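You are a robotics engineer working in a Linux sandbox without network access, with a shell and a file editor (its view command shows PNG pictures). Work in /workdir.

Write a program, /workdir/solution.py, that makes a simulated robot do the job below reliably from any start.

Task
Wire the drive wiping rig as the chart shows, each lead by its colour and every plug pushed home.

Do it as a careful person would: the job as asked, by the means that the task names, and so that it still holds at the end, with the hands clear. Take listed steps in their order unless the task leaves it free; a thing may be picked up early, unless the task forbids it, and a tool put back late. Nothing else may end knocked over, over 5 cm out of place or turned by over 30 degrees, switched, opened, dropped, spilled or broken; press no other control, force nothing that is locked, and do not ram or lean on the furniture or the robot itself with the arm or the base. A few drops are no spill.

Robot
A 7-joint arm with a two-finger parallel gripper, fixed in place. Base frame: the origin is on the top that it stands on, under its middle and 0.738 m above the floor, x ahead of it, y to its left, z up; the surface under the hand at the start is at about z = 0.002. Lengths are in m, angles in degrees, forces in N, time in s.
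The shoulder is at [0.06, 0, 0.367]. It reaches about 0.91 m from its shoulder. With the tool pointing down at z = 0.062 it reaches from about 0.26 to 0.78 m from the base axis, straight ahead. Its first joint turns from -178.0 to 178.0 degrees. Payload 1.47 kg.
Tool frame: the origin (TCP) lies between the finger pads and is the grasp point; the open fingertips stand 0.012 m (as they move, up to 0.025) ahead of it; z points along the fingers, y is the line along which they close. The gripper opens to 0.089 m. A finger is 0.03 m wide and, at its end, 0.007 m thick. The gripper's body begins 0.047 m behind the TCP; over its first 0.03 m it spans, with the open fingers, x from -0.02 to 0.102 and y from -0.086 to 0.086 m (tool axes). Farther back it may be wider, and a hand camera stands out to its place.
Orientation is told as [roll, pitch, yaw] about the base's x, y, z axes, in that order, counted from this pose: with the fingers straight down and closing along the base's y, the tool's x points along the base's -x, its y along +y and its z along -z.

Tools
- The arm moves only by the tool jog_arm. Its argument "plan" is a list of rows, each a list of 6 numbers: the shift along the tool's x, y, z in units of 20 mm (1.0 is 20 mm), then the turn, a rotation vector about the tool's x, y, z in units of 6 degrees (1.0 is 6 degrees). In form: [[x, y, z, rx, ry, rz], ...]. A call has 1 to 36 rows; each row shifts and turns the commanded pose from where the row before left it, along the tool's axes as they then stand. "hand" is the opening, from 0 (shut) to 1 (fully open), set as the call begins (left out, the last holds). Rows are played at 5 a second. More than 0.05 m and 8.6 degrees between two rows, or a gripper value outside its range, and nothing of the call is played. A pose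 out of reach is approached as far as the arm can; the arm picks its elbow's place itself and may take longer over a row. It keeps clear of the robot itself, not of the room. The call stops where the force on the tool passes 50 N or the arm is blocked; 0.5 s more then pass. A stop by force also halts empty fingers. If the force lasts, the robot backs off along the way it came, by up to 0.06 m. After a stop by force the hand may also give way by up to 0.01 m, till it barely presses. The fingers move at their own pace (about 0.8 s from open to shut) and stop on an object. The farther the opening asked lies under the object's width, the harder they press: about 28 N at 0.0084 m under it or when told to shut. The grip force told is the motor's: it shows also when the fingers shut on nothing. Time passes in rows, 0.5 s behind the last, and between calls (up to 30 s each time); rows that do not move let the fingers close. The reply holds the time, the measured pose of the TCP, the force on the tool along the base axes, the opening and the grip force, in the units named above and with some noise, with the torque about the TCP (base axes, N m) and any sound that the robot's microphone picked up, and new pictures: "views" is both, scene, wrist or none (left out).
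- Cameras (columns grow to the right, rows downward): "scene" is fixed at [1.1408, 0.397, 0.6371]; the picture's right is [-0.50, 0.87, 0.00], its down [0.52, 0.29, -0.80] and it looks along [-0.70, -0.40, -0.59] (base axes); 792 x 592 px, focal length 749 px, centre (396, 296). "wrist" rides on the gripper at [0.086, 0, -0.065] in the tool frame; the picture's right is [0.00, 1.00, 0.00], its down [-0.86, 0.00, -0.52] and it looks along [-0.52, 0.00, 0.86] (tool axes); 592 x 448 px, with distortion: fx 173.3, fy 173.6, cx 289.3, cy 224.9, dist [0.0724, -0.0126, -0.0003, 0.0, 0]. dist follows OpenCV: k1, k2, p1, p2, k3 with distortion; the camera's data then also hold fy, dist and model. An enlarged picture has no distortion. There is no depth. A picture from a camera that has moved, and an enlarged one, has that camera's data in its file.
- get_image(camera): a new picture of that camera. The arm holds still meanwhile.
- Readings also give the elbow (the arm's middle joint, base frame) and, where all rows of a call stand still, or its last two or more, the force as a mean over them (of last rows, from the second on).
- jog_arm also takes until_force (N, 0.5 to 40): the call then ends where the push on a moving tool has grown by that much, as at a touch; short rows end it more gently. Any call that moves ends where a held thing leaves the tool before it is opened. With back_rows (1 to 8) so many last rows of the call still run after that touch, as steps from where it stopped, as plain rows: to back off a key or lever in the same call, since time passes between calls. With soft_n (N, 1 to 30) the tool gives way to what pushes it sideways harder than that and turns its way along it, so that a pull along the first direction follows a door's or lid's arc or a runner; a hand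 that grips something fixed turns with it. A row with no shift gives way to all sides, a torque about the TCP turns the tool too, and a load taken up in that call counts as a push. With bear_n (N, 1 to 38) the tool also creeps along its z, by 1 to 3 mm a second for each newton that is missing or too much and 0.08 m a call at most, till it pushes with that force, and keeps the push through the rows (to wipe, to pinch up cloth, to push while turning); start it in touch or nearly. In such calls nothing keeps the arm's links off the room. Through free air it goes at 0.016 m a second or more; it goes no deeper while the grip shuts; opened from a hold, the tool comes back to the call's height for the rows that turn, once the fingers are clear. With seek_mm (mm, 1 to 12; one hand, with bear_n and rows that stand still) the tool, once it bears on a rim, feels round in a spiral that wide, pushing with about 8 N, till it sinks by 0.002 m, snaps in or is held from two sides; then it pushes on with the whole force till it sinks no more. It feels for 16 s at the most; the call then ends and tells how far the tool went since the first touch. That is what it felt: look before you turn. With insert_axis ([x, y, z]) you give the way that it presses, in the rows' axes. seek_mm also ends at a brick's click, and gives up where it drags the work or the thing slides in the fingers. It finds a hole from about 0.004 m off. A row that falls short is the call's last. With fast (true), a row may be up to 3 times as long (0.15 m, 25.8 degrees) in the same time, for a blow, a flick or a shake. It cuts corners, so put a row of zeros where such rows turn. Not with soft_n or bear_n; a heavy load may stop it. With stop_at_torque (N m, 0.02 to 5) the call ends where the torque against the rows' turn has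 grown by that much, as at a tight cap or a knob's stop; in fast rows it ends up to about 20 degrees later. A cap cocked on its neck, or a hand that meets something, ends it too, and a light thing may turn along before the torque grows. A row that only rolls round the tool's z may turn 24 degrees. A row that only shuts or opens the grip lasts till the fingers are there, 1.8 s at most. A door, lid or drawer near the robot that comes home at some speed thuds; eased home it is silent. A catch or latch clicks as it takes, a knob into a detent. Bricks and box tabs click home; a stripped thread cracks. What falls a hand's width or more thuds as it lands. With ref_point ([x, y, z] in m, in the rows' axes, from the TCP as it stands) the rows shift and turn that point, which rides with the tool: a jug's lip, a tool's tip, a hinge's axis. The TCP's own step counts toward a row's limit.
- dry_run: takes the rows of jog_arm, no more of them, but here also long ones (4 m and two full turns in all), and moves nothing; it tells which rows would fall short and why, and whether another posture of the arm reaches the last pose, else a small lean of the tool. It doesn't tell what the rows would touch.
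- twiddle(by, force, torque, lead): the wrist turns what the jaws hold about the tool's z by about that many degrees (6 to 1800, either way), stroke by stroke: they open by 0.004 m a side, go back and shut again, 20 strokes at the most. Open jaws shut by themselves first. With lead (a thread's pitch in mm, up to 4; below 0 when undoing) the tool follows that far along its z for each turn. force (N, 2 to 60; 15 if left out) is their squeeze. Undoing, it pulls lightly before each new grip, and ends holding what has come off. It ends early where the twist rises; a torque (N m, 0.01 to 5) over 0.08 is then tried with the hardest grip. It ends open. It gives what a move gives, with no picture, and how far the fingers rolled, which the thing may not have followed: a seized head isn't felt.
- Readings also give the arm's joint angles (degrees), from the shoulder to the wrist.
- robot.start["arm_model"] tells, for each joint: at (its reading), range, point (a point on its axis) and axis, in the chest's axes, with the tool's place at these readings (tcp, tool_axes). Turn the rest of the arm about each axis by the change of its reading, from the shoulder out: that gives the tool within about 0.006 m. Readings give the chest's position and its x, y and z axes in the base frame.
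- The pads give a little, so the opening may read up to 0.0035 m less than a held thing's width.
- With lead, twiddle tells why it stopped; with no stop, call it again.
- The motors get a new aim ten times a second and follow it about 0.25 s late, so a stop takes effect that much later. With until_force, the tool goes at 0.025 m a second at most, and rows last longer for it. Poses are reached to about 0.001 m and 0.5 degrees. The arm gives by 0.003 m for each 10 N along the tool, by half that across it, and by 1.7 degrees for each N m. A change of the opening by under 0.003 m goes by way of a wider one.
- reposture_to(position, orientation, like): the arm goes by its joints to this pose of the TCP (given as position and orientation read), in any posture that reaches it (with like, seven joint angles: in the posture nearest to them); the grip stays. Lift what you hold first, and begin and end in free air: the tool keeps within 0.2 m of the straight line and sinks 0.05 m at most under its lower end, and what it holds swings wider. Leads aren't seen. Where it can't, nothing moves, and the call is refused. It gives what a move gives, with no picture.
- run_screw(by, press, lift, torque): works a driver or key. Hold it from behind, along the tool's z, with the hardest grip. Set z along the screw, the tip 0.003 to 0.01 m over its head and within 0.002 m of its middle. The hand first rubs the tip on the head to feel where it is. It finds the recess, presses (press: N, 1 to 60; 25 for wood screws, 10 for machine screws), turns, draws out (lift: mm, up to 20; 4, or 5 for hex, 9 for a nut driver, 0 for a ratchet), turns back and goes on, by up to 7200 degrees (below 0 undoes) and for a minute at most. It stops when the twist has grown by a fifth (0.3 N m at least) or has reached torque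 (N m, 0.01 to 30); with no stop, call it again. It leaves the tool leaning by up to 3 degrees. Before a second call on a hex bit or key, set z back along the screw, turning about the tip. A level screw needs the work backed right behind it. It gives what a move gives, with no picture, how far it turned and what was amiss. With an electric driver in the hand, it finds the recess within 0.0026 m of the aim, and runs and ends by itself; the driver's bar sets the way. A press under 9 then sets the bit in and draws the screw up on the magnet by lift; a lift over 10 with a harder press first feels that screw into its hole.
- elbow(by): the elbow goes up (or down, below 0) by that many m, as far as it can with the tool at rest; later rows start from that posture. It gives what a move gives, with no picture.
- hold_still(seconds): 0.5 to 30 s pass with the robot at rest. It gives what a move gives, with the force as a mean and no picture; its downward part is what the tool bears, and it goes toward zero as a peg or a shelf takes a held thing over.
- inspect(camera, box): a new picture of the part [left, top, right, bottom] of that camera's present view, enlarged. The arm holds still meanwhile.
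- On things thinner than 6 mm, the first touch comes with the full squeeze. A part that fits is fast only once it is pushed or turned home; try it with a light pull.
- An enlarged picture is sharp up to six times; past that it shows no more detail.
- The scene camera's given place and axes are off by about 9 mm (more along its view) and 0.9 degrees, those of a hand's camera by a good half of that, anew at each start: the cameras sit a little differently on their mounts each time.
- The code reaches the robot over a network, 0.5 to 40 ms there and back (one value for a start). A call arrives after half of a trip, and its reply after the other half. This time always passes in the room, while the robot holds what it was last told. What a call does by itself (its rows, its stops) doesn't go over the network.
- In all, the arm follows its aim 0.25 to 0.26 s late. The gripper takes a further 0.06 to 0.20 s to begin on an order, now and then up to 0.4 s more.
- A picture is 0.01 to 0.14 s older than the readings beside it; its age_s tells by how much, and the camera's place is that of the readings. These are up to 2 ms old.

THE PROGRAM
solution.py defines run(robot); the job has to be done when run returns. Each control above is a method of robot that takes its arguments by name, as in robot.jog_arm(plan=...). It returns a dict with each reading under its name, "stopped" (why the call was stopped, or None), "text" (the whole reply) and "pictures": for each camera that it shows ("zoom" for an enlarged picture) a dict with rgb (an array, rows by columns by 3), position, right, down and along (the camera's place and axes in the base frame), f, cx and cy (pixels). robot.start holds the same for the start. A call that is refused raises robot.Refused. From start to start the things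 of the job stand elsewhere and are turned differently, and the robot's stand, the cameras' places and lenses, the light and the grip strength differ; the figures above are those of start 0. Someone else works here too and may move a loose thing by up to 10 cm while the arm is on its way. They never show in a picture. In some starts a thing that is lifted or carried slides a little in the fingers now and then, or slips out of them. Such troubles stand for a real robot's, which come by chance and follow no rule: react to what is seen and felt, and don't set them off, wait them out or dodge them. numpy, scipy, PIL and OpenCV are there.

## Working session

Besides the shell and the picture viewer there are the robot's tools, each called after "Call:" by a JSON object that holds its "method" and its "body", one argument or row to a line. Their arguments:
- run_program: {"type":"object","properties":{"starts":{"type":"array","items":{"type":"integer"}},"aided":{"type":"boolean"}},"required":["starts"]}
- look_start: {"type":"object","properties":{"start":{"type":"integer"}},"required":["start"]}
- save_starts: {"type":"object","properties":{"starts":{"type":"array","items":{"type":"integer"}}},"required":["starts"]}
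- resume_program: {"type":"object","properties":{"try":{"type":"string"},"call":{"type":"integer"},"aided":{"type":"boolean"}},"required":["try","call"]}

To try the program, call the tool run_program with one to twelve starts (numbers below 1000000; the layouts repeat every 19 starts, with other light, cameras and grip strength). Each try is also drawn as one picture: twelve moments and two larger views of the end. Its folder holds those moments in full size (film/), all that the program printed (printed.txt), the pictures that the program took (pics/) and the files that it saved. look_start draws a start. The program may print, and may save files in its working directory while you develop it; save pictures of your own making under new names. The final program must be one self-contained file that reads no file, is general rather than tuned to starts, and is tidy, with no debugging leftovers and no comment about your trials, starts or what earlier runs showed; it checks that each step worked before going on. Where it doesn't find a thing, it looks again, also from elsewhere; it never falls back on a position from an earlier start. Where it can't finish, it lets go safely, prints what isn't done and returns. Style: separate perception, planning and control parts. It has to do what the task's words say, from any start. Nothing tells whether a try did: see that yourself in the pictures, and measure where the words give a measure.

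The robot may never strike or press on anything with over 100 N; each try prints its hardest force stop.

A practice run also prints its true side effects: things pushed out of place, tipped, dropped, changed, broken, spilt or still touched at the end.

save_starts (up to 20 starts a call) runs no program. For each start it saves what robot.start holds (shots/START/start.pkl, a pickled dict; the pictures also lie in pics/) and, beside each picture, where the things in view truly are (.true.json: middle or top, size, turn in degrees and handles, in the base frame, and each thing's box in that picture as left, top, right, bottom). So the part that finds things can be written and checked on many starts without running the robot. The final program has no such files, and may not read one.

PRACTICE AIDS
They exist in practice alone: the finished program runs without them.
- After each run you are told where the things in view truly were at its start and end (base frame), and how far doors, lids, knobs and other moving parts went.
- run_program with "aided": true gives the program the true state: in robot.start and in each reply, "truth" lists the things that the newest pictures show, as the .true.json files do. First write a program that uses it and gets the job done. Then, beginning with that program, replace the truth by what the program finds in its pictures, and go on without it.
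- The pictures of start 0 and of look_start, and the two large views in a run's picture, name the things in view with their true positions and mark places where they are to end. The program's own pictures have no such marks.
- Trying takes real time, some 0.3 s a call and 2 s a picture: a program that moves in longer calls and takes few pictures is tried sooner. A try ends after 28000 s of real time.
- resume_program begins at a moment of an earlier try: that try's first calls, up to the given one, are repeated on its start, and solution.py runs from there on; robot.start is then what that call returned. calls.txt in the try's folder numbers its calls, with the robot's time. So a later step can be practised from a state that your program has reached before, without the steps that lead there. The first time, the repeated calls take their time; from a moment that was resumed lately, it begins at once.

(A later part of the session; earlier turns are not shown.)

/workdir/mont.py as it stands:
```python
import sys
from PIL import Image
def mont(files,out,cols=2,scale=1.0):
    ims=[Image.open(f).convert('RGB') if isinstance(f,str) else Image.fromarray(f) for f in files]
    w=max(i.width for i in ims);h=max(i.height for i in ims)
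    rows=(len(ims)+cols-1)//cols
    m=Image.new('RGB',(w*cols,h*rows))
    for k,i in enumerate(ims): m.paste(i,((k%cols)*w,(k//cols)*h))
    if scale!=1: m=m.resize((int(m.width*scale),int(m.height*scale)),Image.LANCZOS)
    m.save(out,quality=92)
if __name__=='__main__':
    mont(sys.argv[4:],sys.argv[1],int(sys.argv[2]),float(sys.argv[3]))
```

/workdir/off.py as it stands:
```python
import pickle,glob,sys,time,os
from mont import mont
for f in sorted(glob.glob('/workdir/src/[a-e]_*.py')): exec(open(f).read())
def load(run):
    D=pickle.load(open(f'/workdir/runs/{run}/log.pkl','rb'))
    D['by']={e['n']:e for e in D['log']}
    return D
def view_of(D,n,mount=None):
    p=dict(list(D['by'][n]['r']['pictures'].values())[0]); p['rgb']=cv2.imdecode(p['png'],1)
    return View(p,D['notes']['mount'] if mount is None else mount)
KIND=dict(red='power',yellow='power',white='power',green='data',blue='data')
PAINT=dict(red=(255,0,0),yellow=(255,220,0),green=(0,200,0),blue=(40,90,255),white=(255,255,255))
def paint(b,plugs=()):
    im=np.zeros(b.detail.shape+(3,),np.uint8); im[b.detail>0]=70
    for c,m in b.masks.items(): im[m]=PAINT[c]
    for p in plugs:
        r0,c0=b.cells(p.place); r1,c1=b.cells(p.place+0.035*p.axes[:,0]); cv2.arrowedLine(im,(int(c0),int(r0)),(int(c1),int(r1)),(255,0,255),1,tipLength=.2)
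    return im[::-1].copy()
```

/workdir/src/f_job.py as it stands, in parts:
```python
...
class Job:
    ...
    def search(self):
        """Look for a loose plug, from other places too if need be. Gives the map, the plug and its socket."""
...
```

Call:
{"method": "run_program", "body": {
  "starts": [0,1,2,3,4,5,6,10],
  "aided": true
}}

```text
start 0: the program ran to its end; ended at 374 s after 226 calls; force stops 0; side effects: none; picture: runs/010_start0/film.png
truly, at the start (base frame, m): green data lead middle [0.698, 0.131, 0.005]; green lead plug middle [0.798, 0.043, 0.01], turned -148.0 degrees; green lead plug middle [0.733, 0.003, 0.01], turned -148.0 degrees; yellow power lead middle [0.742, 0.07, 0.012]; yellow lead plug middle [0.715, -0.057, 0.01], turned 152.0 degrees; yellow lead plug middle [0.648, -0.022, 0.01], turned 152.0 degrees; red power lead middle [0.564, 0.11, 0.005]; red lead plug middle [0.56, -0.023, 0.01], turned 162.0 degrees; red lead plug middle [0.487, 0.001, 0.01], turned 162.0 degrees; blue data lead middle [0.324, 0.115, 0.005]; blue lead plug middle [0.411, 0.014, 0.01], turned -156.0 degrees; blue lead plug middle [0.341, -0.017, 0.01], turned -156.0 degrees; white power lead middle [0.305, 0.156, 0.005]; white lead plug middle [0.29, 0.024, 0.01], turned 157.0 degrees; white lead plug middle [0.22, 0.054, 0.01], turned 157.0 degrees; wiring chart middle [0.513, -0.372, 0.135], turned -179.0 degrees
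truly, at the end (base frame, m): green data lead middle [0.617, -0.004, 0.029]; green lead plug middle [0.703, -0.101, 0.038], turned -179.0 degrees; green lead plug middle [0.633, -0.101, 0.038], turned -180.0 degrees; yellow power lead middle [0.603, 0.0, 0.023]; yellow lead plug middle [0.747, -0.102, 0.038], turned -179.0 degrees; yellow lead plug middle [0.459, -0.102, 0.038], turned 180.0 degrees; red power lead middle [0.517, 0.023, 0.015]; red lead plug middle [0.557, -0.102, 0.038], turned -180.0 degrees; red lead plug middle [0.497, -0.101, 0.037], turned -180.0 degrees; blue data lead middle [0.471, 0.011, 0.019]; blue lead plug middle [0.595, -0.101, 0.038], turned -179.0 degrees; blue lead plug middle [0.351, -0.101, 0.038], turned 179.0 degrees; white power lead middle [0.363, 0.024, 0.018]; white lead plug middle [0.421, -0.101, 0.038], turned -179.0 degrees; white lead plug middle [0.307, -0.102, 0.038], turned -180.0 degrees; wiring chart middle [0.513, -0.372, 0.135], turned -179.0 degrees

start 1: the program ran to its end; ended at 421 s after 255 calls; force stops 0; side effects: none; picture: runs/010_start1/film.png
truly, at the start (base frame, m): green data lead middle [0.573, -0.549, 0.005]; green lead plug middle [0.525, -0.673, 0.009], turned 142.0 degrees; green lead plug middle [0.464, -0.626, 0.01], turned 142.0 degrees; yellow power lead middle [0.51, -0.323, 0.005]; yellow lead plug middle [0.456, -0.445, 0.01], turned 140.0 degrees; yellow lead plug middle [0.398, -0.396, 0.01], turned 140.0 degrees; red power lead middle [0.461, -0.228, 0.005]; red lead plug middle [0.378, -0.332, 0.01], turned 125.0 degrees; red lead plug middle [0.334, -0.269, 0.01], turned 125.0 degrees; blue data lead middle [0.332, -0.099, 0.007]; blue lead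 plug middle [0.305, -0.227, 0.01], turned 150.0 degrees; blue lead plug middle [0.239, -0.189, 0.01], turned 150.0 degrees; white power lead middle [0.418, -0.054, -0.002]; white lead plug middle [0.333, -0.156, 0.01], turned 124.0 degrees; white lead plug middle [0.291, -0.093, 0.01], turned 124.0 degrees
truly, at the end (base frame, m): green data lead middle [0.48, -0.376, 0.019]; green lead plug middle [0.426, -0.498, 0.038], turned 135.0 degrees; green lead plug middle [0.376, -0.449, 0.038], turned 135.0 degrees; yellow power lead middle [0.429, -0.354, 0.023]; yellow lead plug middle [0.456, -0.529, 0.038], turned 136.0 degrees; yellow lead plug middle [0.253, -0.326, 0.038], turned 135.0 degrees; red power lead middle [0.382, -0.279, 0.017]; red lead plug middle [0.322, -0.395, 0.038], turned 135.0 degrees; red lead plug middle [0.28, -0.352, 0.038], turned 136.0 degrees; blue data lead middle [0.343, -0.254, 0.019]; blue lead plug middle [0.349, -0.421, 0.037], turned 136.0 degrees; blue lead plug middle [0.177, -0.248, 0.036], turned 135.0 degrees; white power lead middle [0.272, -0.168, 0.019]; white lead plug middle [0.226, -0.299, 0.038], turned 136.0 degrees; white lead plug middle [0.145, -0.218, 0.038], turned 135.0 degrees; wiring chart middle [0.063, -0.521, 0.135], turned 137.0 degrees
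truly, parts that move: parts box lid flap turns from 90 (shut) to 0 (open) degrees: 0 at the start, 0 to 0 on the way, 0 at the end

start 2: the program ran to its end; ended at 454 s after 279 calls; force stops 1, the hardest at 50 N; side effects: none; picture: runs/010_start2/film.png
truly, at the start (base frame, m): green data lead middle [0.753, 0.137, 0.005]; green lead plug middle [0.819, 0.021, 0.01], turned -166.0 degrees; green lead plug middle [0.745, 0.004, 0.01], turned -173.0 degrees; yellow power lead middle [0.648, 0.177, 0.005]; yellow lead plug middle [0.669, 0.055, 0.01], turned 173.0 degrees; yellow lead plug middle [0.604, 0.045, 0.01], turned 172.0 degrees; red power lead middle [0.453, 0.136, 0.005]; red lead plug middle [0.547, 0.042, 0.01], turned -152.0 degrees; red lead plug middle [0.481, 0.006, 0.01], turned -152.0 degrees; blue data lead middle [0.456, 0.218, 0.004]; blue lead plug middle [0.53, 0.107, 0.01], turned -163.0 degrees; blue lead plug middle [0.457, 0.085, 0.01], turned -164.0 degrees; white power lead middle [0.241, 0.138, 0.005]; white lead plug middle [0.292, 0.015, 0.01], turned -174.0 degrees; white lead plug middle [0.217, 0.007, 0.01], turned -174.0 degrees; wiring chart middle [0.547, -0.305, 0.135], turned -180.0 degrees
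truly, at the end (base frame, m): green data lead middle [0.666, 0.074, 0.018]; green lead plug middle [0.703, -0.051, 0.038], turned -180.0 degrees; green lead plug middle [0.633, -0.051, 0.038], turned 180.0 degrees; yellow power lead middle [0.604, 0.053, 0.023]; yellow lead plug middle [0.747, -0.052, 0.038], turned -180.0 degrees; yellow lead plug middle [0.459, -0.052, 0.038], turned -180.0 degrees; red power lead middle [0.524, 0.074, 0.017]; red lead plug middle [0.557, -0.052, 0.038], turned -179.0 degrees; red lead plug middle [0.497, -0.052, 0.038], turned -179.0 degrees; blue data lead middle [0.473, 0.062, 0.02]; blue lead plug middle [0.595, -0.051, 0.038], turned -179.0 degrees; blue lead plug middle [0.351, -0.051, 0.038], turned 179.0 degrees; white power lead middle [0.369, 0.074, 0.02]; white lead plug middle [0.421, -0.052, 0.038], turned -180.0 degrees; white lead plug middle [0.307, -0.052, 0.038], turned -179.0 degrees; wiring chart middle [0.547, -0.305, 0.135], turned -180.0 degrees
truly, parts that move: parts box lid flap turns from 90 (shut) to 0 (open) degrees: 0 at the start, 0 to 0 on the way, 0 at the end

start 3: the program ran to its end; ended at 476 s after 326 calls; force stops 0; side effects: none; picture: runs/010_start3/film.png
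truly, at the start (base frame, m): green data lead middle [0.783, 0.113, 0.005]; green lead plug middle [0.831, -0.011, 0.01], turned -176.0 degrees; green lead plug middle [0.755, -0.016, 0.01], turned -176.0 degrees; yellow power lead middle [0.665, 0.144, 0.005]; yellow lead plug middle [0.668, 0.011, 0.01], turned 165.0 degrees; yellow lead plug middle [0.595, 0.031, 0.01], turned 165.0 degrees; red power lead middle [0.451, 0.165, 0.005]; red lead plug middle [0.546, 0.072, 0.01], turned -151.0 degrees; red lead plug middle [0.48, 0.035, 0.01], turned -151.0 degrees; blue data lead middle [0.324, 0.109, 0.005]; blue lead plug middle [0.352, -0.021, 0.01], turned 176.0 degrees; blue lead plug middle [0.276, -0.016, 0.01], turned 174.0 degrees; white power lead middle [0.274, 0.183, 0.006]; white lead plug middle [0.265, 0.052, 0.01], turned 156.0 degrees; white lead plug middle [0.193, 0.076, 0.01], turned 160.0 degrees; wiring chart middle [0.467, -0.325, 0.135], turned 178.0 degrees
truly, at the end (base frame, m): green data lead middle [0.605, 0.073, 0.019]; green lead plug middle [0.653, -0.051, 0.038], turned -180.0 degrees; green lead plug middle [0.583, -0.051, 0.038], turned -180.0 degrees; yellow power lead middle [0.554, 0.053, 0.023]; yellow lead plug middle [0.697, -0.052, 0.038], turned -180.0 degrees; yellow lead plug middle [0.409, -0.052, 0.038], turned -180.0 degrees; red power lead middle [0.486, 0.073, 0.017]; red lead plug middle [0.507, -0.052, 0.038], turned -180.0 degrees; red lead plug middle [0.447, -0.052, 0.038], turned -180.0 degrees; blue data lead middle [0.422, 0.062, 0.021]; blue lead plug middle [0.545, -0.051, 0.038], turned -179.0 degrees; blue lead plug middle [0.301, -0.051, 0.038], turned 180.0 degrees; white power lead middle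 [0.319, 0.074, 0.019]; white lead plug middle [0.371, -0.052, 0.038], turned -180.0 degrees; white lead plug middle [0.257, -0.052, 0.038], turned -180.0 degrees

start 4: the program ran to its end; ended at 565 s after 320 calls; force stops 0; side effects: none; picture: runs/010_start4/film.png
truly, at the start (base frame, m): green data lead middle [0.775, 0.115, 0.004]; green lead plug middle [0.816, -0.012, 0.01], turned -179.0 degrees; green lead plug middle [0.74, -0.014, 0.01], turned -179.0 degrees; yellow power lead middle [0.671, 0.028, 0.005]; yellow lead plug middle [0.679, -0.104, 0.01], turned 167.0 degrees; yellow lead plug middle [0.605, -0.087, 0.01], turned 167.0 degrees; red power lead middle [0.492, 0.062, 0.005]; red lead plug middle [0.546, -0.048, 0.01], turned -157.0 degrees; red lead plug middle [0.476, -0.078, 0.01], turned -157.0 degrees; blue data lead middle [0.372, 0.131, 0.003]; blue lead plug middle [0.447, 0.003, 0.01], turned -162.0 degrees; blue lead plug middle [0.353, 0.012, 0.01], turned -164.0 degrees; white power lead middle [0.29, 0.046, 0.005]; white lead plug middle [0.287, -0.087, 0.01], turned 161.0 degrees; white lead plug middle [0.215, -0.063, 0.01], turned 161.0 degrees
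truly, at the end (base frame, m): green data lead middle [0.66, -0.026, 0.021]; green lead plug middle [0.703, -0.151, 0.039], turned -180.0 degrees; green lead plug middle [0.633, -0.151, 0.038], turned -180.0 degrees; yellow power lead middle [0.602, -0.083, 0.022]; yellow lead plug middle [0.747, -0.152, 0.038], turned -179.0 degrees; yellow lead plug middle [0.459, -0.152, 0.038], turned -179.0 degrees; red power lead middle [0.563, -0.035, 0.018]; red lead plug middle [0.557, -0.152, 0.038], turned -180.0 degrees; red lead plug middle [0.497, -0.152, 0.038], turned -180.0 degrees; blue data lead middle [0.471, -0.037, 0.019]; blue lead plug middle [0.594, -0.151, 0.038], turned -177.0 degrees; blue lead plug middle [0.351, -0.151, 0.038], turned 179.0 degrees; white power lead middle [0.369, -0.026, 0.019]; white lead plug middle [0.421, -0.152, 0.038], turned -180.0 degrees; white lead plug middle [0.307, -0.152, 0.038], turned -180.0 degrees
truly, parts that move: parts box lid flap turns from 90 (shut) to 0 (open) degrees: 0 at the start, 0 to 0 on the way, 0 at the end

start 5: the program ran to its end; ended at 375 s after 228 calls; force stops 0; side effects: none; picture: runs/010_start5/film.png
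truly, at the start (base frame, m): green data lead middle [0.757, 0.127, 0.005]; green lead plug middle [0.8, 0.0, 0.01], turned -178.0 degrees; green lead plug middle [0.724, -0.002, 0.01], turned -178.0 degrees; yellow power lead middle [0.716, 0.065, 0.006]; yellow lead plug middle [0.715, -0.062, 0.01], turned 166.0 degrees; yellow lead plug middle [0.641, -0.043, 0.01], turned 166.0 degrees; red power lead middle [0.549, 0.086, 0.005]; red lead plug middle [0.561, -0.046, 0.01], turned 169.0 degrees; red lead plug middle [0.487, -0.032, 0.01], turned 169.0 degrees; blue data lead middle [0.419, 0.081, 0.005]; blue lead plug middle [0.429, -0.052, 0.01], turned 167.0 degrees; blue lead plug middle [0.355, -0.035, 0.01], turned 167.0 degrees; white power lead middle [0.23, 0.102, 0.005]; white lead plug middle [0.297, -0.013, 0.01], turned -167.0 degrees; white lead plug middle [0.223, -0.031, 0.01], turned -167.0 degrees; wiring chart middle [0.548, -0.366, 0.135], turned 178.0 degrees
truly, at the end (base frame, m): green data lead middle [0.68, 0.024, 0.018]; green lead plug middle [0.703, -0.101, 0.038], turned 179.0 degrees; green lead plug middle [0.633, -0.101, 0.037], turned -179.0 degrees; yellow power lead middle [0.608, 0.001, 0.024]; yellow lead plug middle [0.746, -0.101, 0.038], turned -177.0 degrees; yellow lead plug middle [0.459, -0.102, 0.038], turned 179.0 degrees; red power lead middle [0.519, 0.023, 0.018]; red lead plug middle [0.557, -0.102, 0.038], turned -180.0 degrees; red lead plug middle [0.497, -0.102, 0.038], turned -180.0 degrees; blue data lead middle [0.473, 0.012, 0.021]; blue lead plug middle [0.595, -0.101, 0.038], turned -179.0 degrees; blue lead plug middle [0.351, -0.101, 0.038], turned 179.0 degrees; white power lead middle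 [0.351, 0.008, 0.021]; white lead plug middle [0.307, -0.102, 0.038], turned -180.0 degrees; white lead plug middle [0.421, -0.102, 0.038], turned -180.0 degrees; wiring chart middle [0.548, -0.366, 0.135], turned 178.0 degrees
truly, parts that move: parts box left lid wing turns from 90 (shut) to 0 (open) degrees: 0 at the start, 0 to 0 on the way, 0 at the end

start 6: the program ran to its end; ended at 416 s after 255 calls; force stops 0; side effects: none; picture: runs/010_start6/film.png
truly, at the start (base frame, m): green data lead middle [0.729, 0.134, 0.006]; green lead plug middle [0.813, 0.031, 0.01], turned -161.0 degrees; green lead plug middle [0.742, 0.001, 0.01], turned -157.0 degrees; yellow power lead middle [0.701, 0.171, 0.005]; yellow lead plug middle [0.692, 0.039, 0.01], turned 160.0 degrees; yellow lead plug middle [0.62, 0.065, 0.01], turned 160.0 degrees; red power lead middle [0.55, 0.127, 0.005]; red lead plug middle [0.565, -0.005, 0.01], turned 170.0 degrees; red lead plug middle [0.49, 0.009, 0.01], turned 170.0 degrees; blue data lead middle [0.296, 0.133, 0.005]; blue lead plug middle [0.386, 0.036, 0.01], turned -160.0 degrees; blue lead plug middle [0.318, 0.002, 0.01], turned -154.0 degrees; white power lead middle [0.266, 0.16, 0.006]; white lead plug middle [0.268, 0.028, 0.01], turned 169.0 degrees; white lead plug middle [0.195, 0.047, 0.01], turned 165.0 degrees
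truly, at the end (base frame, m): green data lead middle [0.671, 0.074, 0.018]; green lead plug middle [0.703, -0.051, 0.038], turned 180.0 degrees; green lead plug middle [0.633, -0.051, 0.038], turned 180.0 degrees; yellow power lead middle [0.603, 0.053, 0.022]; yellow lead plug middle [0.747, -0.052, 0.038], turned -179.0 degrees; yellow lead plug middle [0.459, -0.052, 0.038], turned 180.0 degrees; red power lead middle [0.519, 0.073, 0.017]; red lead plug middle [0.557, -0.052, 0.038], turned -180.0 degrees; red lead plug middle [0.497, -0.052, 0.038], turned -180.0 degrees; blue data lead middle [0.472, 0.062, 0.023]; blue lead plug middle [0.595, -0.051, 0.038], turned -179.0 degrees; blue lead plug middle [0.351, -0.051, 0.039], turned 180.0 degrees; white power lead middle [0.358, 0.073, 0.019]; white lead plug middle [0.421, -0.052, 0.038], turned -180.0 degrees; white lead plug middle [0.307, -0.052, 0.038], turned -180.0 degrees; wiring chart middle [0.507, -0.318, 0.135], turned 176.0 degrees
truly, parts that move: parts box lid flap turns from 90 (shut) to 0 (open) degrees: 0 at the start, 0 to 0 on the way, 0 at the end

start 10: the program ran to its end; ended at 149 s after 44 calls; force stops 0; side effects: none; picture: runs/010_start10/film.png
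truly, at the start (base frame, m): green data lead middle [0.673, 0.206, 0.005]; green lead plug middle [0.752, 0.095, 0.01], turned -159.0 degrees; green lead plug middle [0.691, 0.083, 0.01], turned -150.0 degrees; yellow power lead middle [0.61, 0.12, 0.006]; yellow lead plug middle [0.684, 0.011, 0.01], turned -161.0 degrees; yellow lead plug middle [0.611, -0.014, 0.01], turned -163.0 degrees; red power lead middle [0.45, 0.108, 0.009]; red lead plug middle [0.55, 0.025, 0.01], turned -146.0 degrees; red lead plug middle [0.488, -0.018, 0.01], turned -146.0 degrees; blue data lead middle [0.426, 0.187, 0.005]; blue lead plug middle [0.416, 0.054, 0.01], turned 159.0 degrees; blue lead plug middle [0.346, 0.081, 0.01], turned 160.0 degrees; white power lead middle [0.3, 0.128, 0.005]; white lead plug middle [0.315, -0.004, 0.01], turned 172.0 degrees; white lead plug middle [0.24, 0.01, 0.01], turned 169.0 degrees
truly, at the end (base frame, m): green data lead middle [0.673, 0.206, 0.005]; green lead plug middle [0.752, 0.095, 0.01], turned -159.0 degrees; green lead plug middle [0.691, 0.083, 0.01], turned -150.0 degrees; yellow power lead middle [0.61, 0.12, 0.006]; yellow lead plug middle [0.684, 0.011, 0.01], turned -161.0 degrees; yellow lead plug middle [0.611, -0.014, 0.01], turned -163.0 degrees; red power lead middle [0.45, 0.108, 0.009]; red lead plug middle [0.55, 0.025, 0.01], turned -146.0 degrees; red lead plug middle [0.488, -0.018, 0.01], turned -146.0 degrees; blue data lead middle [0.426, 0.187, 0.005]; blue lead plug middle [0.416, 0.054, 0.01], turned 159.0 degrees; blue lead plug middle [0.346, 0.081, 0.01], turned 160.0 degrees; white power lead middle [0.3, 0.128, 0.005]; white lead plug middle [0.315, -0.004, 0.01], turned 172.0 degrees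; white lead plug middle [0.24, 0.01, 0.01], turned 169.0 degrees; wiring chart middle [0.461, -0.316, 0.135], turned -176.0 degrees
```

```bash
cd /workdir; cat > line.py <<'EOF'
import sys,re,glob
for r in sys.argv[1:]:
  for d in sorted(glob.glob(f'/workdir/runs/{r}*'),key=lambda d:int(d.split('start')[1])):
    out=[]; n=0
    for l in open(d+'/out.txt'):
        l=l.rstrip()
        m=re.match(r'  #(\d+)',l)
        if m:
            n=m.group(1)
            if 'pop' in l: out.append(f'POP#{n}')
            if 'take_posture' in l and int(n)>4: out.append('repost')
            if "'stopped'" in l and not re.search('it sank|force on the tool changed',l): out.append(f'[#{n} '+l.split("'stopped': 'stopped in row")[-1][3:60]+']')
            if 'out of reach' in l: out.append(f'[#{n} OOR]')
            if 'thud' in l: out.append(f'THUD#{n}')
        elif l.startswith('STEP'): w=l.split(); out.append(f'| {w[1][0]}{w[2]}#{n}')
        elif l.startswith('sweep'): out.append('sweep')
        elif l.startswith('tow'): out.append('tow')
        elif l.startswith('grip False'): out.append('makeshift'+l[10:])
        elif re.match('Setback|NO SNAP|UNFIT|The |Not done|All ten|REFUSED|Trace|real|\w+Error',l): out.append('{'+l[:90]+'}')
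    print(d.split('/')[-1],' '.join(out))
EOF
python3 line.py 010; grep -v '^  #' runs/010_start10/out.txt | head -30
```

```text
010_start0 | r4#20 | r5#38 | w2#58 | w0#79 repost | b1#101 | b6#120 sweep | y9#141 | y3#161 | g8#180 | g7#200 sweep {All ten plugs are home.} {real time 645}
010_start1 | r4#20 | r5#38 | y9#58 | y3#79 | g8#97 tow | g7#111 | g8#129 | w0#147 sweep | w2#169 sweep | b1#190 {UNFIT} repost | b6#210 sweep | b1#232 {All ten plugs are home.} {real time 688}
010_start2 | g7#20 | g8#40 makeshift 19.6 | g8#56 | b6#76 sweep | b1#97 sweep | r5#119 sweep | r4#142 | w2#161 | w0#179 [#180 OOR] {Setback: the hand was stopped on its way.} | w0#185 [#186 OOR] {Setback: the hand was stopped on its way.} | y9#191 | y3#210 sweep | w0#232 [#233 OOR] {Setback: the hand was stopped on its way.} | w0#238 tow [#242  the force on the tool passed its limit at 50 N (the ', '] repost | w0#253 {All ten plugs are home.} {real time 701}
010_start3 | r5#20 | r4#39 | g7#59 | g8#81 makeshift 18.5 | g8#98 | y9#116 sweep | y3#139 sweep | b1#160 | b6#181 | w2#203 | w0#225 tow | w0#238 [#258 OOR] {Setback: the hand was stopped on its way.} [#260 OOR] {Setback: the hand was stopped on its way.} [#262 OOR] {Setback: the hand was stopped on its way.} [#264 OOR] {Setback: the hand was stopped on its way.} [#266 OOR] {Setback: the hand was stopped on its way.} [#268 OOR] {Setback: the hand was stopped on its way.} [#270 OOR] {Setback: the hand was stopped on its way.} [#272 OOR] {Setback: the hand was stopped on its way.} [#274 OOR] {Setback: the hand was stopped on its way.} [#276 OOR] {Setback: the hand was stopped on its way.} [#278 OOR] {Setback: the hand was stopped on its way.} [#280 OOR] {Setback: the hand was stopped on its way.} [#282 OOR] {Setback: the hand was stopped on its way.}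 [#284 OOR] {Setback: the hand was stopped on its way.} [#286 OOR] {Setback: the hand was stopped on its way.} [#288 OOR] {Setback: the hand was stopped on its way.} [#290 OOR] {Setback: the hand was stopped on its way.} [#292 OOR] {Setback: the hand was stopped on its way.} [#294 OOR] {Setback: the hand was stopped on its way.} [#296 OOR] {Setback: the hand was stopped on its way.} [#298 OOR] {Setback: the hand was stopped on its way.} [#300 OOR] {Setback: the hand was stopped on its way.} [#302 OOR] {Setback: the hand was stopped on its way.} [#304 OOR] {Setback: the hand was stopped on its way.} [#306 OOR] {Setback: the hand was stopped on its way.} [#308 OOR] {Setback: the hand was stopped on its way.} [#310 OOR] {Setback: the hand was stopped on its way.} [#312 OOR] {Setback: the hand was stopped on its way.} [#314 OOR] {Setback: the hand was stopped on its way.} [#316 OOR] {Setback: the hand was stopped on its way.} [#318 OOR] {Setback: the hand was stopped on its way.} [#320 OOR] {Setback: the hand was stopped on its way.} [#322 OOR] {Setback: the hand was stopped on its way.} {All ten plugs are home.} [#325 OOR] {real time 730}
010_start4 | b1#20 sweep | y9#43 | y3#64 | b6#83 sweep | r5#104 sweep | r4#126 sweep {NO SNAP} {NO SNAP} | r4#158 | g7#178 | g8#198 | w2#216 | w0#237 [#238 OOR] {Setback: the hand was stopped on its way.} | w0#243 [#244 OOR] {Setback: the hand was stopped on its way.} repost | w0#251 [#252 OOR] {Setback: the hand was stopped on its way.} | w0#257 tow [#258 OOR] {Setback: the hand was stopped on its way.} repost | w0#265 [#266 OOR] {Setback: the hand was stopped on its way.} | w0#271 [#272 OOR] {Setback: the hand was stopped on its way.} repost | w0#279 tow [#280 OOR] repost | w0#294 [#295 OOR] {All ten plugs are home.} {real time 940}
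010_start5 | r4#20 | r5#40 | w0#58 | b1#77 | b6#98 | y9#120 | y3#140 | w2#158 repost | g8#181 | g7#202 sweep {All ten plugs are home.} {real time 587}
010_start6 | r4#20 | r5#39 | g7#58 | g8#76 | w2#95 | y9#113 tow | y3#128 sweep | y9#151 sweep | w0#173 repost | b6#195 | b1#214 sweep makeshift 17.6 | b1#232 {All ten plugs are home.} {real time 684}
010_start10 repost repost repost repost repost repost repost {Not done: no lead is plugged in, as the rig was not found.} {real time 269}
row score 0.42862597
cal 4 [531.2 -67.5   9.6  37.3] [ 0.   4.  -5.1 -4.5  1.3  2.6 -2.3] 0.05
row score 0.42109722
cal 4 [530.5 -67.8  13.6  37.3] [ 0.   4.3 -5.5 -4.5  1.3  2.5 -2.4] 0.05
row score 0.43033126
cal 4 [530.9 -67.9  12.3  37.3] [ 0.   4.  -5.2 -4.5  1.3  2.5 -2.3] 0.05
row score 0.40158996
cal 4 [531.  -67.3   6.9  37.3] [ 0.   4.1 -5.1 -4.1  2.5  5.1 -2.1] 0.08
row score 0.42180255
cal 4 [530.9 -67.6  10.1  37.3] [ 0.   4.2 -5.3 -4.6  1.4  2.7 -2.3] 0.04
row score 0.40634105
cal 4 [530.8 -67.9  12.8  37.3] [ 0.   4.2 -5.4 -4.3  1.5  3.  -2.2] 0.05
row score 0.42300287
cal 4 [531.  -67.6  11.6  37.3] [-0.   4.1 -5.2 -4.5  1.4  2.7 -2.3] 0.05
row score 0.4099898
cal 4 [531.1 -67.7  10.1  37.3] [ 0.   4.2 -5.3 -4.3  1.6  3.3 -2.2] 0.07
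Not done: no lead is plugged in, as the rig was not found.
real time 269/workdir/line.py:19: SyntaxWarning: invalid escape sequence '\w'
  elif re.match('Setback|NO SNAP|UNFIT|The |Not done|All ten|REFUSED|Trace|real|\w+Error',l): out.append('{'+l[:90]+'}')
```

```bash
cd /workdir && sed -i "s/re.match('Setback/re.match(r'Setback/" line.py && cat > t7.py <<'EOF'
from off import *
D=load(sys.argv[1])
for n in range(int(sys.argv[2]),int(sys.argv[3])+1):
    e=D['by'].get(n)
    if e and 'joint angles' in e['r']:
        r=e['r']; print(n,e['who'][:14],(np.array(r['position'])*1000).round().astype(int),np.round(r['orientation']).astype(int),np.round(r['joint angles']).astype(int),np.round(r['contact_force']).astype(int),round(r['finger_gap']*1000,1),len(e['kw'].get('plan',[])),[v[:150] for k,v in r.items() if k.startswith('out of')] or '',(r['stopped'] or '')[:int(sys.argv[4]) if len(sys.argv)>4 else 40], r.get('heard') or '')
EOF
python3 t7.py 010_start2 180 181; python3 t7.py 010_start2 239 248 300; echo; python3 t7.py 010_start3 252 260; echo;  python3 t7.py 010_start4 238 239; python3 t7.py 010_start4 258 259;  python3 t7.py 010_start4 280 286; python3 t7.py 010_start4 295 303
```

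```text
180 travel/pick_up [239  16 112] [  -4   -7 -111] [ -7 -23  24 181  13  28 -67] [ 0  0 -1] 24.8 15 ["row 14 (row 14: the arm would meet the robot's body; short by 0.022 m and 1.0 degrees)"]  
181 recover/wire_a [239  16 112] [  -4   -7 -111] [ -8 -23  24 181  13  28 -67] [1 0 0] 24.8 1   
239 travel/tow [229  42 104] [   0  -10 -111] [ 28 -20 -16 181 -31  27 -26] [0 0 0] 13.8 13   
241 travel/tow [232  46  44] [   0    0 -109] [ 100  -32 -120  171 -106   28   13] [-1 -1  0] 13.8 5   
242 tow/wire [230  45  27] [   0    0 -109] [ 104  -39 -126  169 -113   33   16] [0 0 1] 13.8 8  stopped in row 8: the force on the tool passed its limit at 50 N (the readings are from after the stop); the commanded pose is now the measured one 
243 tow/wire [231  44  27] [   0    0 -109] [ 104  -39 -126  169 -113   33   16] [0 0 0] 2.8 3   
244 tow/wire [230  44  35] [   0    0 -109] [ 102  -36 -123  170 -110   31   15] [-1  0 -1] 2.8 1   
245 tow/wire [270  77  35] [   0    0 -109] [ 111  -42 -120  164 -101   36   16] [-1  1  0] 2.8 13   
246 let_go/tow [270  76  35] [   0    0 -109] [ 111  -42 -120  164 -101   36   16] [1 0 0] 13.3 2   
247 let_go/tow [270  77  88] [   0    0 -109] [ 89 -31 -93 170 -77  32   0] [-1 -1  0] 13.3 3   
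248 straighten_up/ [476  88 361] [   0    0 -109] [ 95 -36 -68 120 -34  78 -31] [ 0 -1 -1] 13.3 10   

252 let_go/push_ho [257 -42  57] [  0   1 -90] [  -1   18  -29  159 -124  -11    6] [0 0 0] 22.6 2   
253 let_go/push_ho [257 -42  90] [  0   1 -90] [  26   15  -52  157 -139  -19   25] [-1  0  0] 22.6 2   
254 travel/sight_s [309 -64 112] [  0   0 -90] [  32   21  -57  145 -142  -28   32] [0 0 0] 88.7 3   
256 travel/sight_s [478 -59 116] [  0   0 -90] [  26   46  -50  107 -133  -50   42] [0 0 0] 88.7 7   
258 travel/sight_s [630 -62 115] [  0   0 -90] [   2   82  -50   28 -129  -80   71] [-1  0  0] 88.7 7 ['row 6 (row 6: the arm is stretched; short by 0.015 m and 0.0 degrees)']  
259 recover/wire_a [631 -62 115] [  0   0 -90] [   1   83  -50   26 -129  -81   72] [0 0 0] 88.7 1   
260 travel/sight_s [631 -63 115] [  0   0 -90] [   1   83  -50   26 -129  -80   72] [ 0 -1  0] 88.7 3 ['row 1 (row 1: the arm is stretched; short by 0.006 m and 0.0 degrees)']  

238 travel/pick_up [239 -55 113] [   0   -7 -118] [ 11 -27 -40 181 -52  31 -40] [0 1 0] 25.4 15 ["row 14 (row 14: the arm would meet the robot's body; short by 0.023 m and 1.0 degrees)"]  
239 recover/wire_a [239 -55 113] [   0   -7 -118] [ 11 -27 -40 181 -52  31 -40] [1 0 0] 25.4 1   
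258 travel/tow [253 -25 109] [   0    0 -118] [ 20 -25 -48 181 -50  24 -39] [0 0 0] 13.9 13 ["row 12 (row 12: the arm would meet the robot's body; short by 0.02 m and 1.0 degrees)"]  
259 recover/wire_a [254 -25 109] [   0    0 -118] [ 20 -25 -48 181 -50  24 -40] [-1  0  0] 13.9 1   
280 travel/tow [253  -2 101] [   0    0 -121] [ 27 -20 -48 181 -50  19 -30] [ 0 -1  0] 13.9 13 ["row 12 (row 12: the arm would meet the robot's body; short by 0.006 m and 0.0 degrees)"]  
282 travel/tow [246  -5  46] [   0    0 -121] [ 27  17 -43 178 -48 -16 -27] [0 0 0] 13.9 5   
283 tow/wire [248  -4  27] [   0    0 -120] [ 27  27 -39 176 -45 -24 -26] [1 0 0] 13.9 8  stopped in row 8: the force on the tool  
284 tow/wire [248  -4  27] [   0    0 -120] [ 27  27 -39 176 -45 -24 -26] [0 1 0] 3.5 3   
285 tow/wire [248  -4  36] [   0    0 -121] [ 27  22 -40 176 -47 -20 -26] [ 1 -2  0] 3.5 1   
286 tow/wire [261  74  35] [   0    0 -120] [ 36  19 -26 173 -38 -13 -11] [0 0 0] 3.5 20   
295 travel/pick_up [226  23 107] [   0   -7 -151] [ 38 -28 -46 181 -45  34   8] [0 0 0] 24.6 15 ["row 14 (row 14: the arm would meet the robot's body; short by 0.006 m and 1.0 degrees)"]  
297 travel/come_do [224  26  46] [   0   -7 -151] [ 28   8 -18 180  -8  -1 -12] [0 0 0] 24.6 5   
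299 settle/grasp [224  26  45] [   0   -7 -151] [ 27   9 -17 180  -8  -2 -11] [0 1 1] 24.6 2   
300 grasp/pick_up [225  26  29] [   0   -7 -151] [ 22  17 -13 178 -10  -8 -10] [ 0  0 -1] 24.6 4  stopped in row 4: the force on the tool  
301 grasp/pick_up [224  26  29] [   0   -7 -151] [ 23  16 -13 178 -10  -8 -10] [0 0 0] 24.6 1   
302 grasp/pick_up [225  26  29] [   0   -7 -151] [ 22  16 -13 178 -10  -8 -10] [0 0 0] 15.2 3   
303 travel/carry [307 -80  89] [  0  -7 -90] [ 44   0 -66 170 -43  10 -70] [0 0 0] 15.2 12   
```

```bash
cd /workdir && cat > seg.sh <<'EOF'
#!/bin/bash
sed -n "/#$2 /,/#$3 /p" runs/$1/out.txt | grep -v 'inspect $' | sed "s/'stopped': 'stopped in row//; s/it sank and bears again, or is held from two sides/SANK/; s/the force on the tool changed by as much as was aske\?/FORCE/; s/the tool went since the first touch/went/; s/ j[-0-9]*,[-0-9]*//; s/np.float64//g; s/  */ /g" | cut -c1-230
EOF
chmod +x seg.sh; ./seg.sh 010_start4 127 152; ./seg.sh 010_start1 191 203; cat > pics.py <<'EOF'
from off import *
ims=[]
for a in sys.argv[3:]:
    r,ns=a.split(':'); D=load(r)
    ims+=[view_of(D,int(n),np.zeros(7)).rgb for n in ns.split(',')]
mont(ims,'v/m.jpg',int(sys.argv[1]),float(sys.argv[2]))
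EOF
grep -n 'inspect' runs/010_start10/out.txt | head -2; grep 'sight_held' runs/010_start4/out.txt runs/010_start1/out.txt | grep '#1[349]\|#20'
```

```text
 #127 travel/pick_up t220 p[470. -67.4 104.2] o[0.0, 0.2, -67.9] F[0. 0.1 0. ] g25.1 
sight red [473.8 -73.3 8.9] h-67 pitch0.0 a0.86 | err [-0.2 -0.1 -1.1] h-67.0 tilt90
sweep [ -0. -28. 0.]
 #129 travel/come_down t223 p[446.7 -80.7 78.6] o[-0.1, 0.2, -67.1] F[-0.5 0.3 0.2] g0.0 
 #130 come_down/pick_up t226 p[472.5 -69.4 42.8] o[-0.1, 0.2, -67.1] F[ 0.4 0.6 -0.7] g0.0 
 #131 come_down/pick_up t228 p[472.4 -69.3 42.8] o[-0.1, -0.3, -67.1] F[-0.2 0.1 0.1] g20.0 
sight red [474. -73.6 8.9] h-67 pitch0.0 a1.00 | err [ 0.1 -0.1 -1.1] h-67.0 tilt90
 #133 settle/grasp t229 p[472.4 -69.5 42.8] o[-0.1, 0.2, -66.6] F[-0.5 0.7 0.8] g20.0 
 #134 grasp/pick_up t230 p[472.9 -70.1 31.7] o[-0.1, 0.2, -66.6] F[-0.2 -0.8 0.4] g20.0 
 #135 grasp/pick_up t231 p[472.8 -70.3 31.6] o[-0.1, -0.1, -66.6] F[ 0. -0.2 0.6] g15.2 
grip True 15.2
 #136 carry/pick_up t233 p[471.8 -55.6 36.3] o[-0.1, -0.1, -66.6] F[ 0.2 -0.3 0.1] g14.7 
 #137 travel/carry t237 p[497.4 -82.9 87.8] o[0.0, -0.1, -89.8] F[-0.3 0. -0.9] g15.1 
 #138 travel/carry t240 p[ 496.8 -121.7 59.1] o[0.0, -0.1, -89.8] F[0.1 0.8 0.5] g15.1 
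expected red [ 496.8 -125.2 36.4] h-90 pitch-0.0 a0.00 | err [-0.8 -0.2 -0.6] h-90.0 tilt90
held red [ 497. -126.2 36.4] h-90 pitch1.2 a0.92 | err [ 0.2 0.1 -0.5] h-90.0 tilt90
 #140 settle/insert t242 p[ 497. -130.6 60.3] o[0.0, -0.1, -90.3] F[0.2 0.9 0.1] g15.1 
 #141 push_home/insert t251 p[ 496.5 -140. 60.6] o[-0.4, -0.1, -89.5] F[-0.2 8.2 -0.3] g14.6 { 3: SANK; ', 'went': [-0.0002, -0.0039, 0.0002]}
pushed red [ 496.4 -143.5 37.9] h-90 pitch-0.0 a3.30
 #142 push_home/insert t253 p[ 496.7 -140.8 60.1] o[-0.5, 0.8, -88.9] F[ 0.3 1.9 -0.8] g15.3 { 11: FORCE'}
NO SNAP
 #143 back_out/insert t255 p[ 496.9 -121.9 59.8] o[-0.6, 0.0, -89.5] F[-0.3 -1.1 0.7] g15.3 
 #144 settle/back_out t256 p[ 497.9 -121.5 59.6] o[0.1, -0.6, -90.3] F[ 1. -0.6 -0.7] g14.6 
expected red [ 497.9 -125.2 37. ] h-90 pitch0.5 a0.00 | err [ 0.2 -0.1 -1. ] h270.0 tilt91
held red [ 498.2 -125.4 37.2] h-90 pitch2.1 a0.97 | err [ 0.4 0.2 -0.7] h270.0 tilt91
 #146 settle/insert t257 p[ 497. -129.9 60.1] o[0.1, -0.5, -90.3] F[-0.3 1.2 -0.8] g14.6 
 #147 push_home/insert t265 p[ 496.8 -139.6 60. ] o[0.0, 0.1, -89.7] F[-0.6 8.1 -0.4] g14.6 { 3: SANK; ', 'went': [-0.0003, -0.0038, 0.0003]}
pushed red [ 496.8 -143. 37.3] h-90 pitch-0.2 a3.78
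 #148 push_home/insert t267 p[ 496.8 -141. 59.7] o[-0.2, 0.8, -89.0] F[0.4 3. 0.2] g15.2 { 11: FORCE'}
NO SNAP
 #149 back_out/insert t269 p[ 497. -122.8 59.2] o[0.2, 0.1, -89.4] F[-0.3 0.1 -0.2] g14.7 
 #150 settle/back_out t270 p[ 497.7 -122. 60.2] o[0.0, -0.6, -90.2] F[ 0.1 0.4 -0.2] g14.7 
 #151 travel/carry t276 p[446. -67.3 44.9] o[0.0, -0.6, -90.2] F[ 0.6 -1.2 -0.8] g14.7 
 #152 lay_down/wire t278 p[448.4 -69. 32.3] o[-0.2, -0.2, -90.2] F[-0.6 -0.6 0.1] g14.7 
 #191 travel/pick_up t326 p[ 240.8 -184.9 104.6] o[0.1, 0.0, -116.9] F[-0.2 0. -0.6] g27.7 
sight blue [ 241.2 -185.3 9.7] h-118 pitch0.0 a0.97 | err [ 0.2 0.2 -0.3] h242.0 tilt90
 #193 travel/come_down t328 p[ 243. -181.3 44.6] o[0.0, 0.0, -117.8] F[ 0.3 0. -0.3] g27.7 
sight blue [ 241.1 -184.6 9.7] h-118 pitch0.0 a1.00 | err [-0.4 -0.2 -0.3] h242.0 tilt90
 #195 settle/grasp t329 p[ 243.1 -181.2 44.8] o[0.0, 0.0, -117.8] F[0.7 0.5 0.4] g27.7 
 #196 grasp/pick_up t330 p[ 243. -180.8 28.3] o[0.0, 0.1, -117.8] F[-0.7 0. -0.1] g27.7 
 #197 grasp/pick_up t332 p[ 243.1 -181. 28.4] o[0.0, 0.1, -117.8] F[ 0.3 -0.2 0.2] g17.9 
grip True 17.9
 #198 travel/carry t334 p[ 225.7 -200. 87.6] o[0.0, 0.0, -135.2] F[ 0.2 -0.1 -0.2] g17.9 
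 #199 travel/carry t336 p[ 199.2 -226.7 57.6] o[0.0, 0.0, -135.1] F[ 0.4 0. -0.7] g17.9 
expected blue [ 196.3 -229.6 38.9] h-135 pitch0.1 a0.00 | err [-0.2 -0.1 -0.1] h225.0 tilt90
held blue [ 197.2 -228.8 40.7] h-135 pitch1.2 a0.44 | err [-1.5 -0. 1.8] h225.0 tilt90
UNFIT
 #201 travel/carry t338 p[ 246.6 -174. 43.3] o[0.2, 0.4, -135.1] F[0.3 0.3 0. ] g17.9 
 #202 lay_down/wire t339 p[ 247. -174.3 29.1] o[-0.1, 0.1, -135.1] F[-0.2 -0.9 -0.4] g17.9 
 #203 let_go/lay_down t341 p[ 246.1 -173.7 29. ] o[-0.1, 0.1, -135.1] F[-0.1 0.2 0. ] g28.3 
4:  #4 find_row inspect 
10:  #8 find_row inspect 
runs/010_start4/out.txt:  #139 sight_held/insert inspect 
runs/010_start4/out.txt:  #145 sight_held/insert inspect 
runs/010_start4/out.txt:  #190 sight_held/insert inspect 
runs/010_start4/out.txt:  #208 sight_held/insert inspect 
runs/010_start1/out.txt:  #139 sight_held/insert inspect 
runs/010_start1/out.txt:  #200 sight_held/insert inspect 
```

```bash
cd /workdir && python3 pics.py 3 0.8 010_start4:128,139,145 010_start1:200 010_start10:4 010_start0:4; ./seg.sh 010_start4 166 172
```

```text
 #166 grasp/pick_up t294 p[446.4 -70.6 27.9] o[-0.2, -0.1, -95.2] F[0.1 0. 0.1] g15.2 
grip True 15.2
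 #167 travel/carry t300 p[496.7 -82.8 87. ] o[0.0, 0.0, -90.2] F[0.1 0.5 0.9] g15.2 
 #168 travel/carry t303 p[ 497.2 -120.5 56.5] o[0.0, -0.1, -89.8] F[0.5 0.1 1.2] g15.2 
expected red [ 497.2 -124.4 37.5] h-90 pitch0.0 a0.00 | err [ 0.4 0.2 -0.5] h-90.0 tilt90
held red [ 497.5 -124.3 37.5] h-90 pitch1.6 a0.96 | err [ 0.3 0.5 -0.4] h-90.0 tilt90
 #170 settle/insert t304 p[ 497.5 -130.4 56.9] o[0.0, -0.1, -89.8] F[-0.5 0.1 0.4] g15.2 
 #171 settle/insert t305 p[ 497. -129.5 56.7] o[0.0, -0.1, -89.8] F[-0.3 -0.1 0. ] g14.7 
 #172 push_home/insert t312 p[ 496.7 -143.7 56.8] o[0.0, 0.5, -89.5] F[-0. 7.6 0.3] g14.7 { 3: SANK; ', 'went': [-0.0002, -0.0069, 0.0002], 'heard': 'snap'}
```

View /workdir/v/m.jpg

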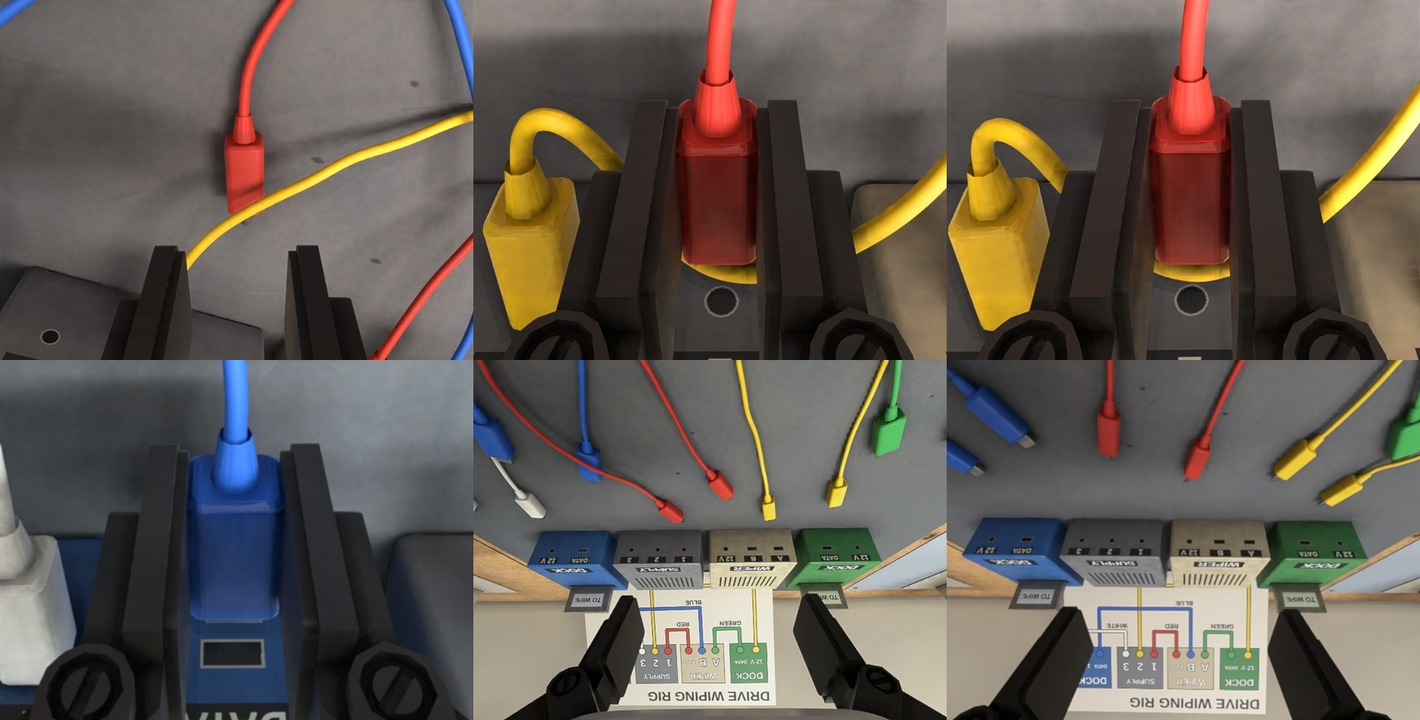

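```bash
cd /workdir && for r in runs/008_start10 runs/010_start[0-6]; do grep '^cal' $r/out.txt | awk '{printf "%s ", $2}'; grep '^cal' $r/out.txt | tail -1 | cut -d' ' -f3-; done; cat > stats.py <<'EOF'
import sys,re,glob,numpy as np
E={}
for r in sys.argv[1:]:
  for d in sorted(glob.glob(f'/workdir/runs/{r}*')):
    n=0
    for l in open(d+'/out.txt'):
        m=re.match(r'  #(\d+)',l)
        if m: n=m.group(1)
        m=re.match(r'(sight|expected|held|seat) .* a([-\d.]+)(?: \| err \[(.*)\] h\S+ tilt(\d+))?',l)
        if m:
            e=np.array(m.group(3).split(),float) if m.group(3) else np.zeros(3); a=float(m.group(2)); k=m.group(1)
            pr=float(l.split()[3]) if k=='seat' else 0
            E.setdefault(k,[]).append([*e,a,pr])
            if np.abs(e).max()>2.2 or (k!='expected' and a<0.65) or abs(pr)>1.5: print(d.split('/')[-1],n,re.sub(r'\[[^]]*\] h','h',l.strip(),count=1))
for k,v in E.items():
    v=np.array(v); print(k,len(v),'med',np.median(v,0).round(2),'sd',v.std(0).round(2))
EOF
python3 stats.py 010 | awk '!/010_start3 2[6-9]|010_start3 3/'
```

```text
4 9 13 17 21 23 [528.2 -62.4   0.   38.2] [ -2.    2.7 -10.2  -3.2  -3.3   8.   -1.6] 0.1
10 15 19 23 27 29 [ 527.2 -112.4    0.6   37.9] [  1.3   1.   10.3  -2.7  -1.5 -11.1  -6. ] 0.21
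10 15 19 23 27 29 [ 293.2 -381.5 -785.5   38.2] [-3.2 -3.5 -0.5  1.2  1.9  3.9 -6.1] 0.18
10 15 19 23 27 29 [526.7 -62.4   1.4  37.7] [  3.7   0.7   7.3 -17.2   1.3   0.7  -1.9] 0.2
8 13 17 21 25 27 [477.1 -62.2  -0.8  37.8] [-3.2  2.5  4.8 -5.3  5.1  5.3 -8.5] 0.21
7 12 16 20 24 26 [ 527.1 -162.7    0.7   37.4] [ 2.2 -1.9  2.9  5.4  5.2  1.   7.4] 0.18
5 10 14 18 22 24 [ 5.268e+02 -1.125e+02 -4.000e-01  3.830e+01] [ -0.6  -5.2  11.6  -8.6   7.6  -1.  -11.5] 0.17
10 15 19 23 27 29 [526.8 -62.7  -0.9  37. ] [-1.5  1.3  5.7 -7.5  1.   0.2  1.2] 0.13
010_start1 200 held blue h-135 pitch1.2 a0.44 | err [-1.5 -0.   1.8] h225.0 tilt90
010_start1 242 expected blue h-135 pitch0.0 a0.00 | err [-0.2 -0.2  2.3] h225.0 tilt100
010_start1 242 held blue h-135 pitch2.8 a0.90 | err [-2.6 -0.1  1.8] h225.0 tilt100
010_start6 164 expected yellow h-90 pitch0.1 a0.00 | err [-2.9  0.4 -1.1] h270.0 tilt93
010_start6 164 held yellow h-90 pitch-0.5 a0.90 | err [-2.6  0.4  1. ] h270.0 tilt93
010_start6 242 held blue h-90 pitch4.2 a0.72 | err [-3.1  0.5  4. ] h270.0 tilt90
sight 151 med [ 0.   0.  -0.7  1.   0. ] sd [0.47 0.4  0.42 0.04 0.  ]
expected 73 med [ 0.   0.1 -0.4  0.   0. ] sd [0.64 0.34 0.66 0.   0.  ]
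held 73 med [ 0.3   0.1  -0.6   0.91  0.  ] sd [0.92 0.47 0.9  0.09 0.  ]
seat 67 med [-0.3   0.   -0.1   0.95  0.  ] sd [0.35 0.4  0.6  0.03 0.34]
```

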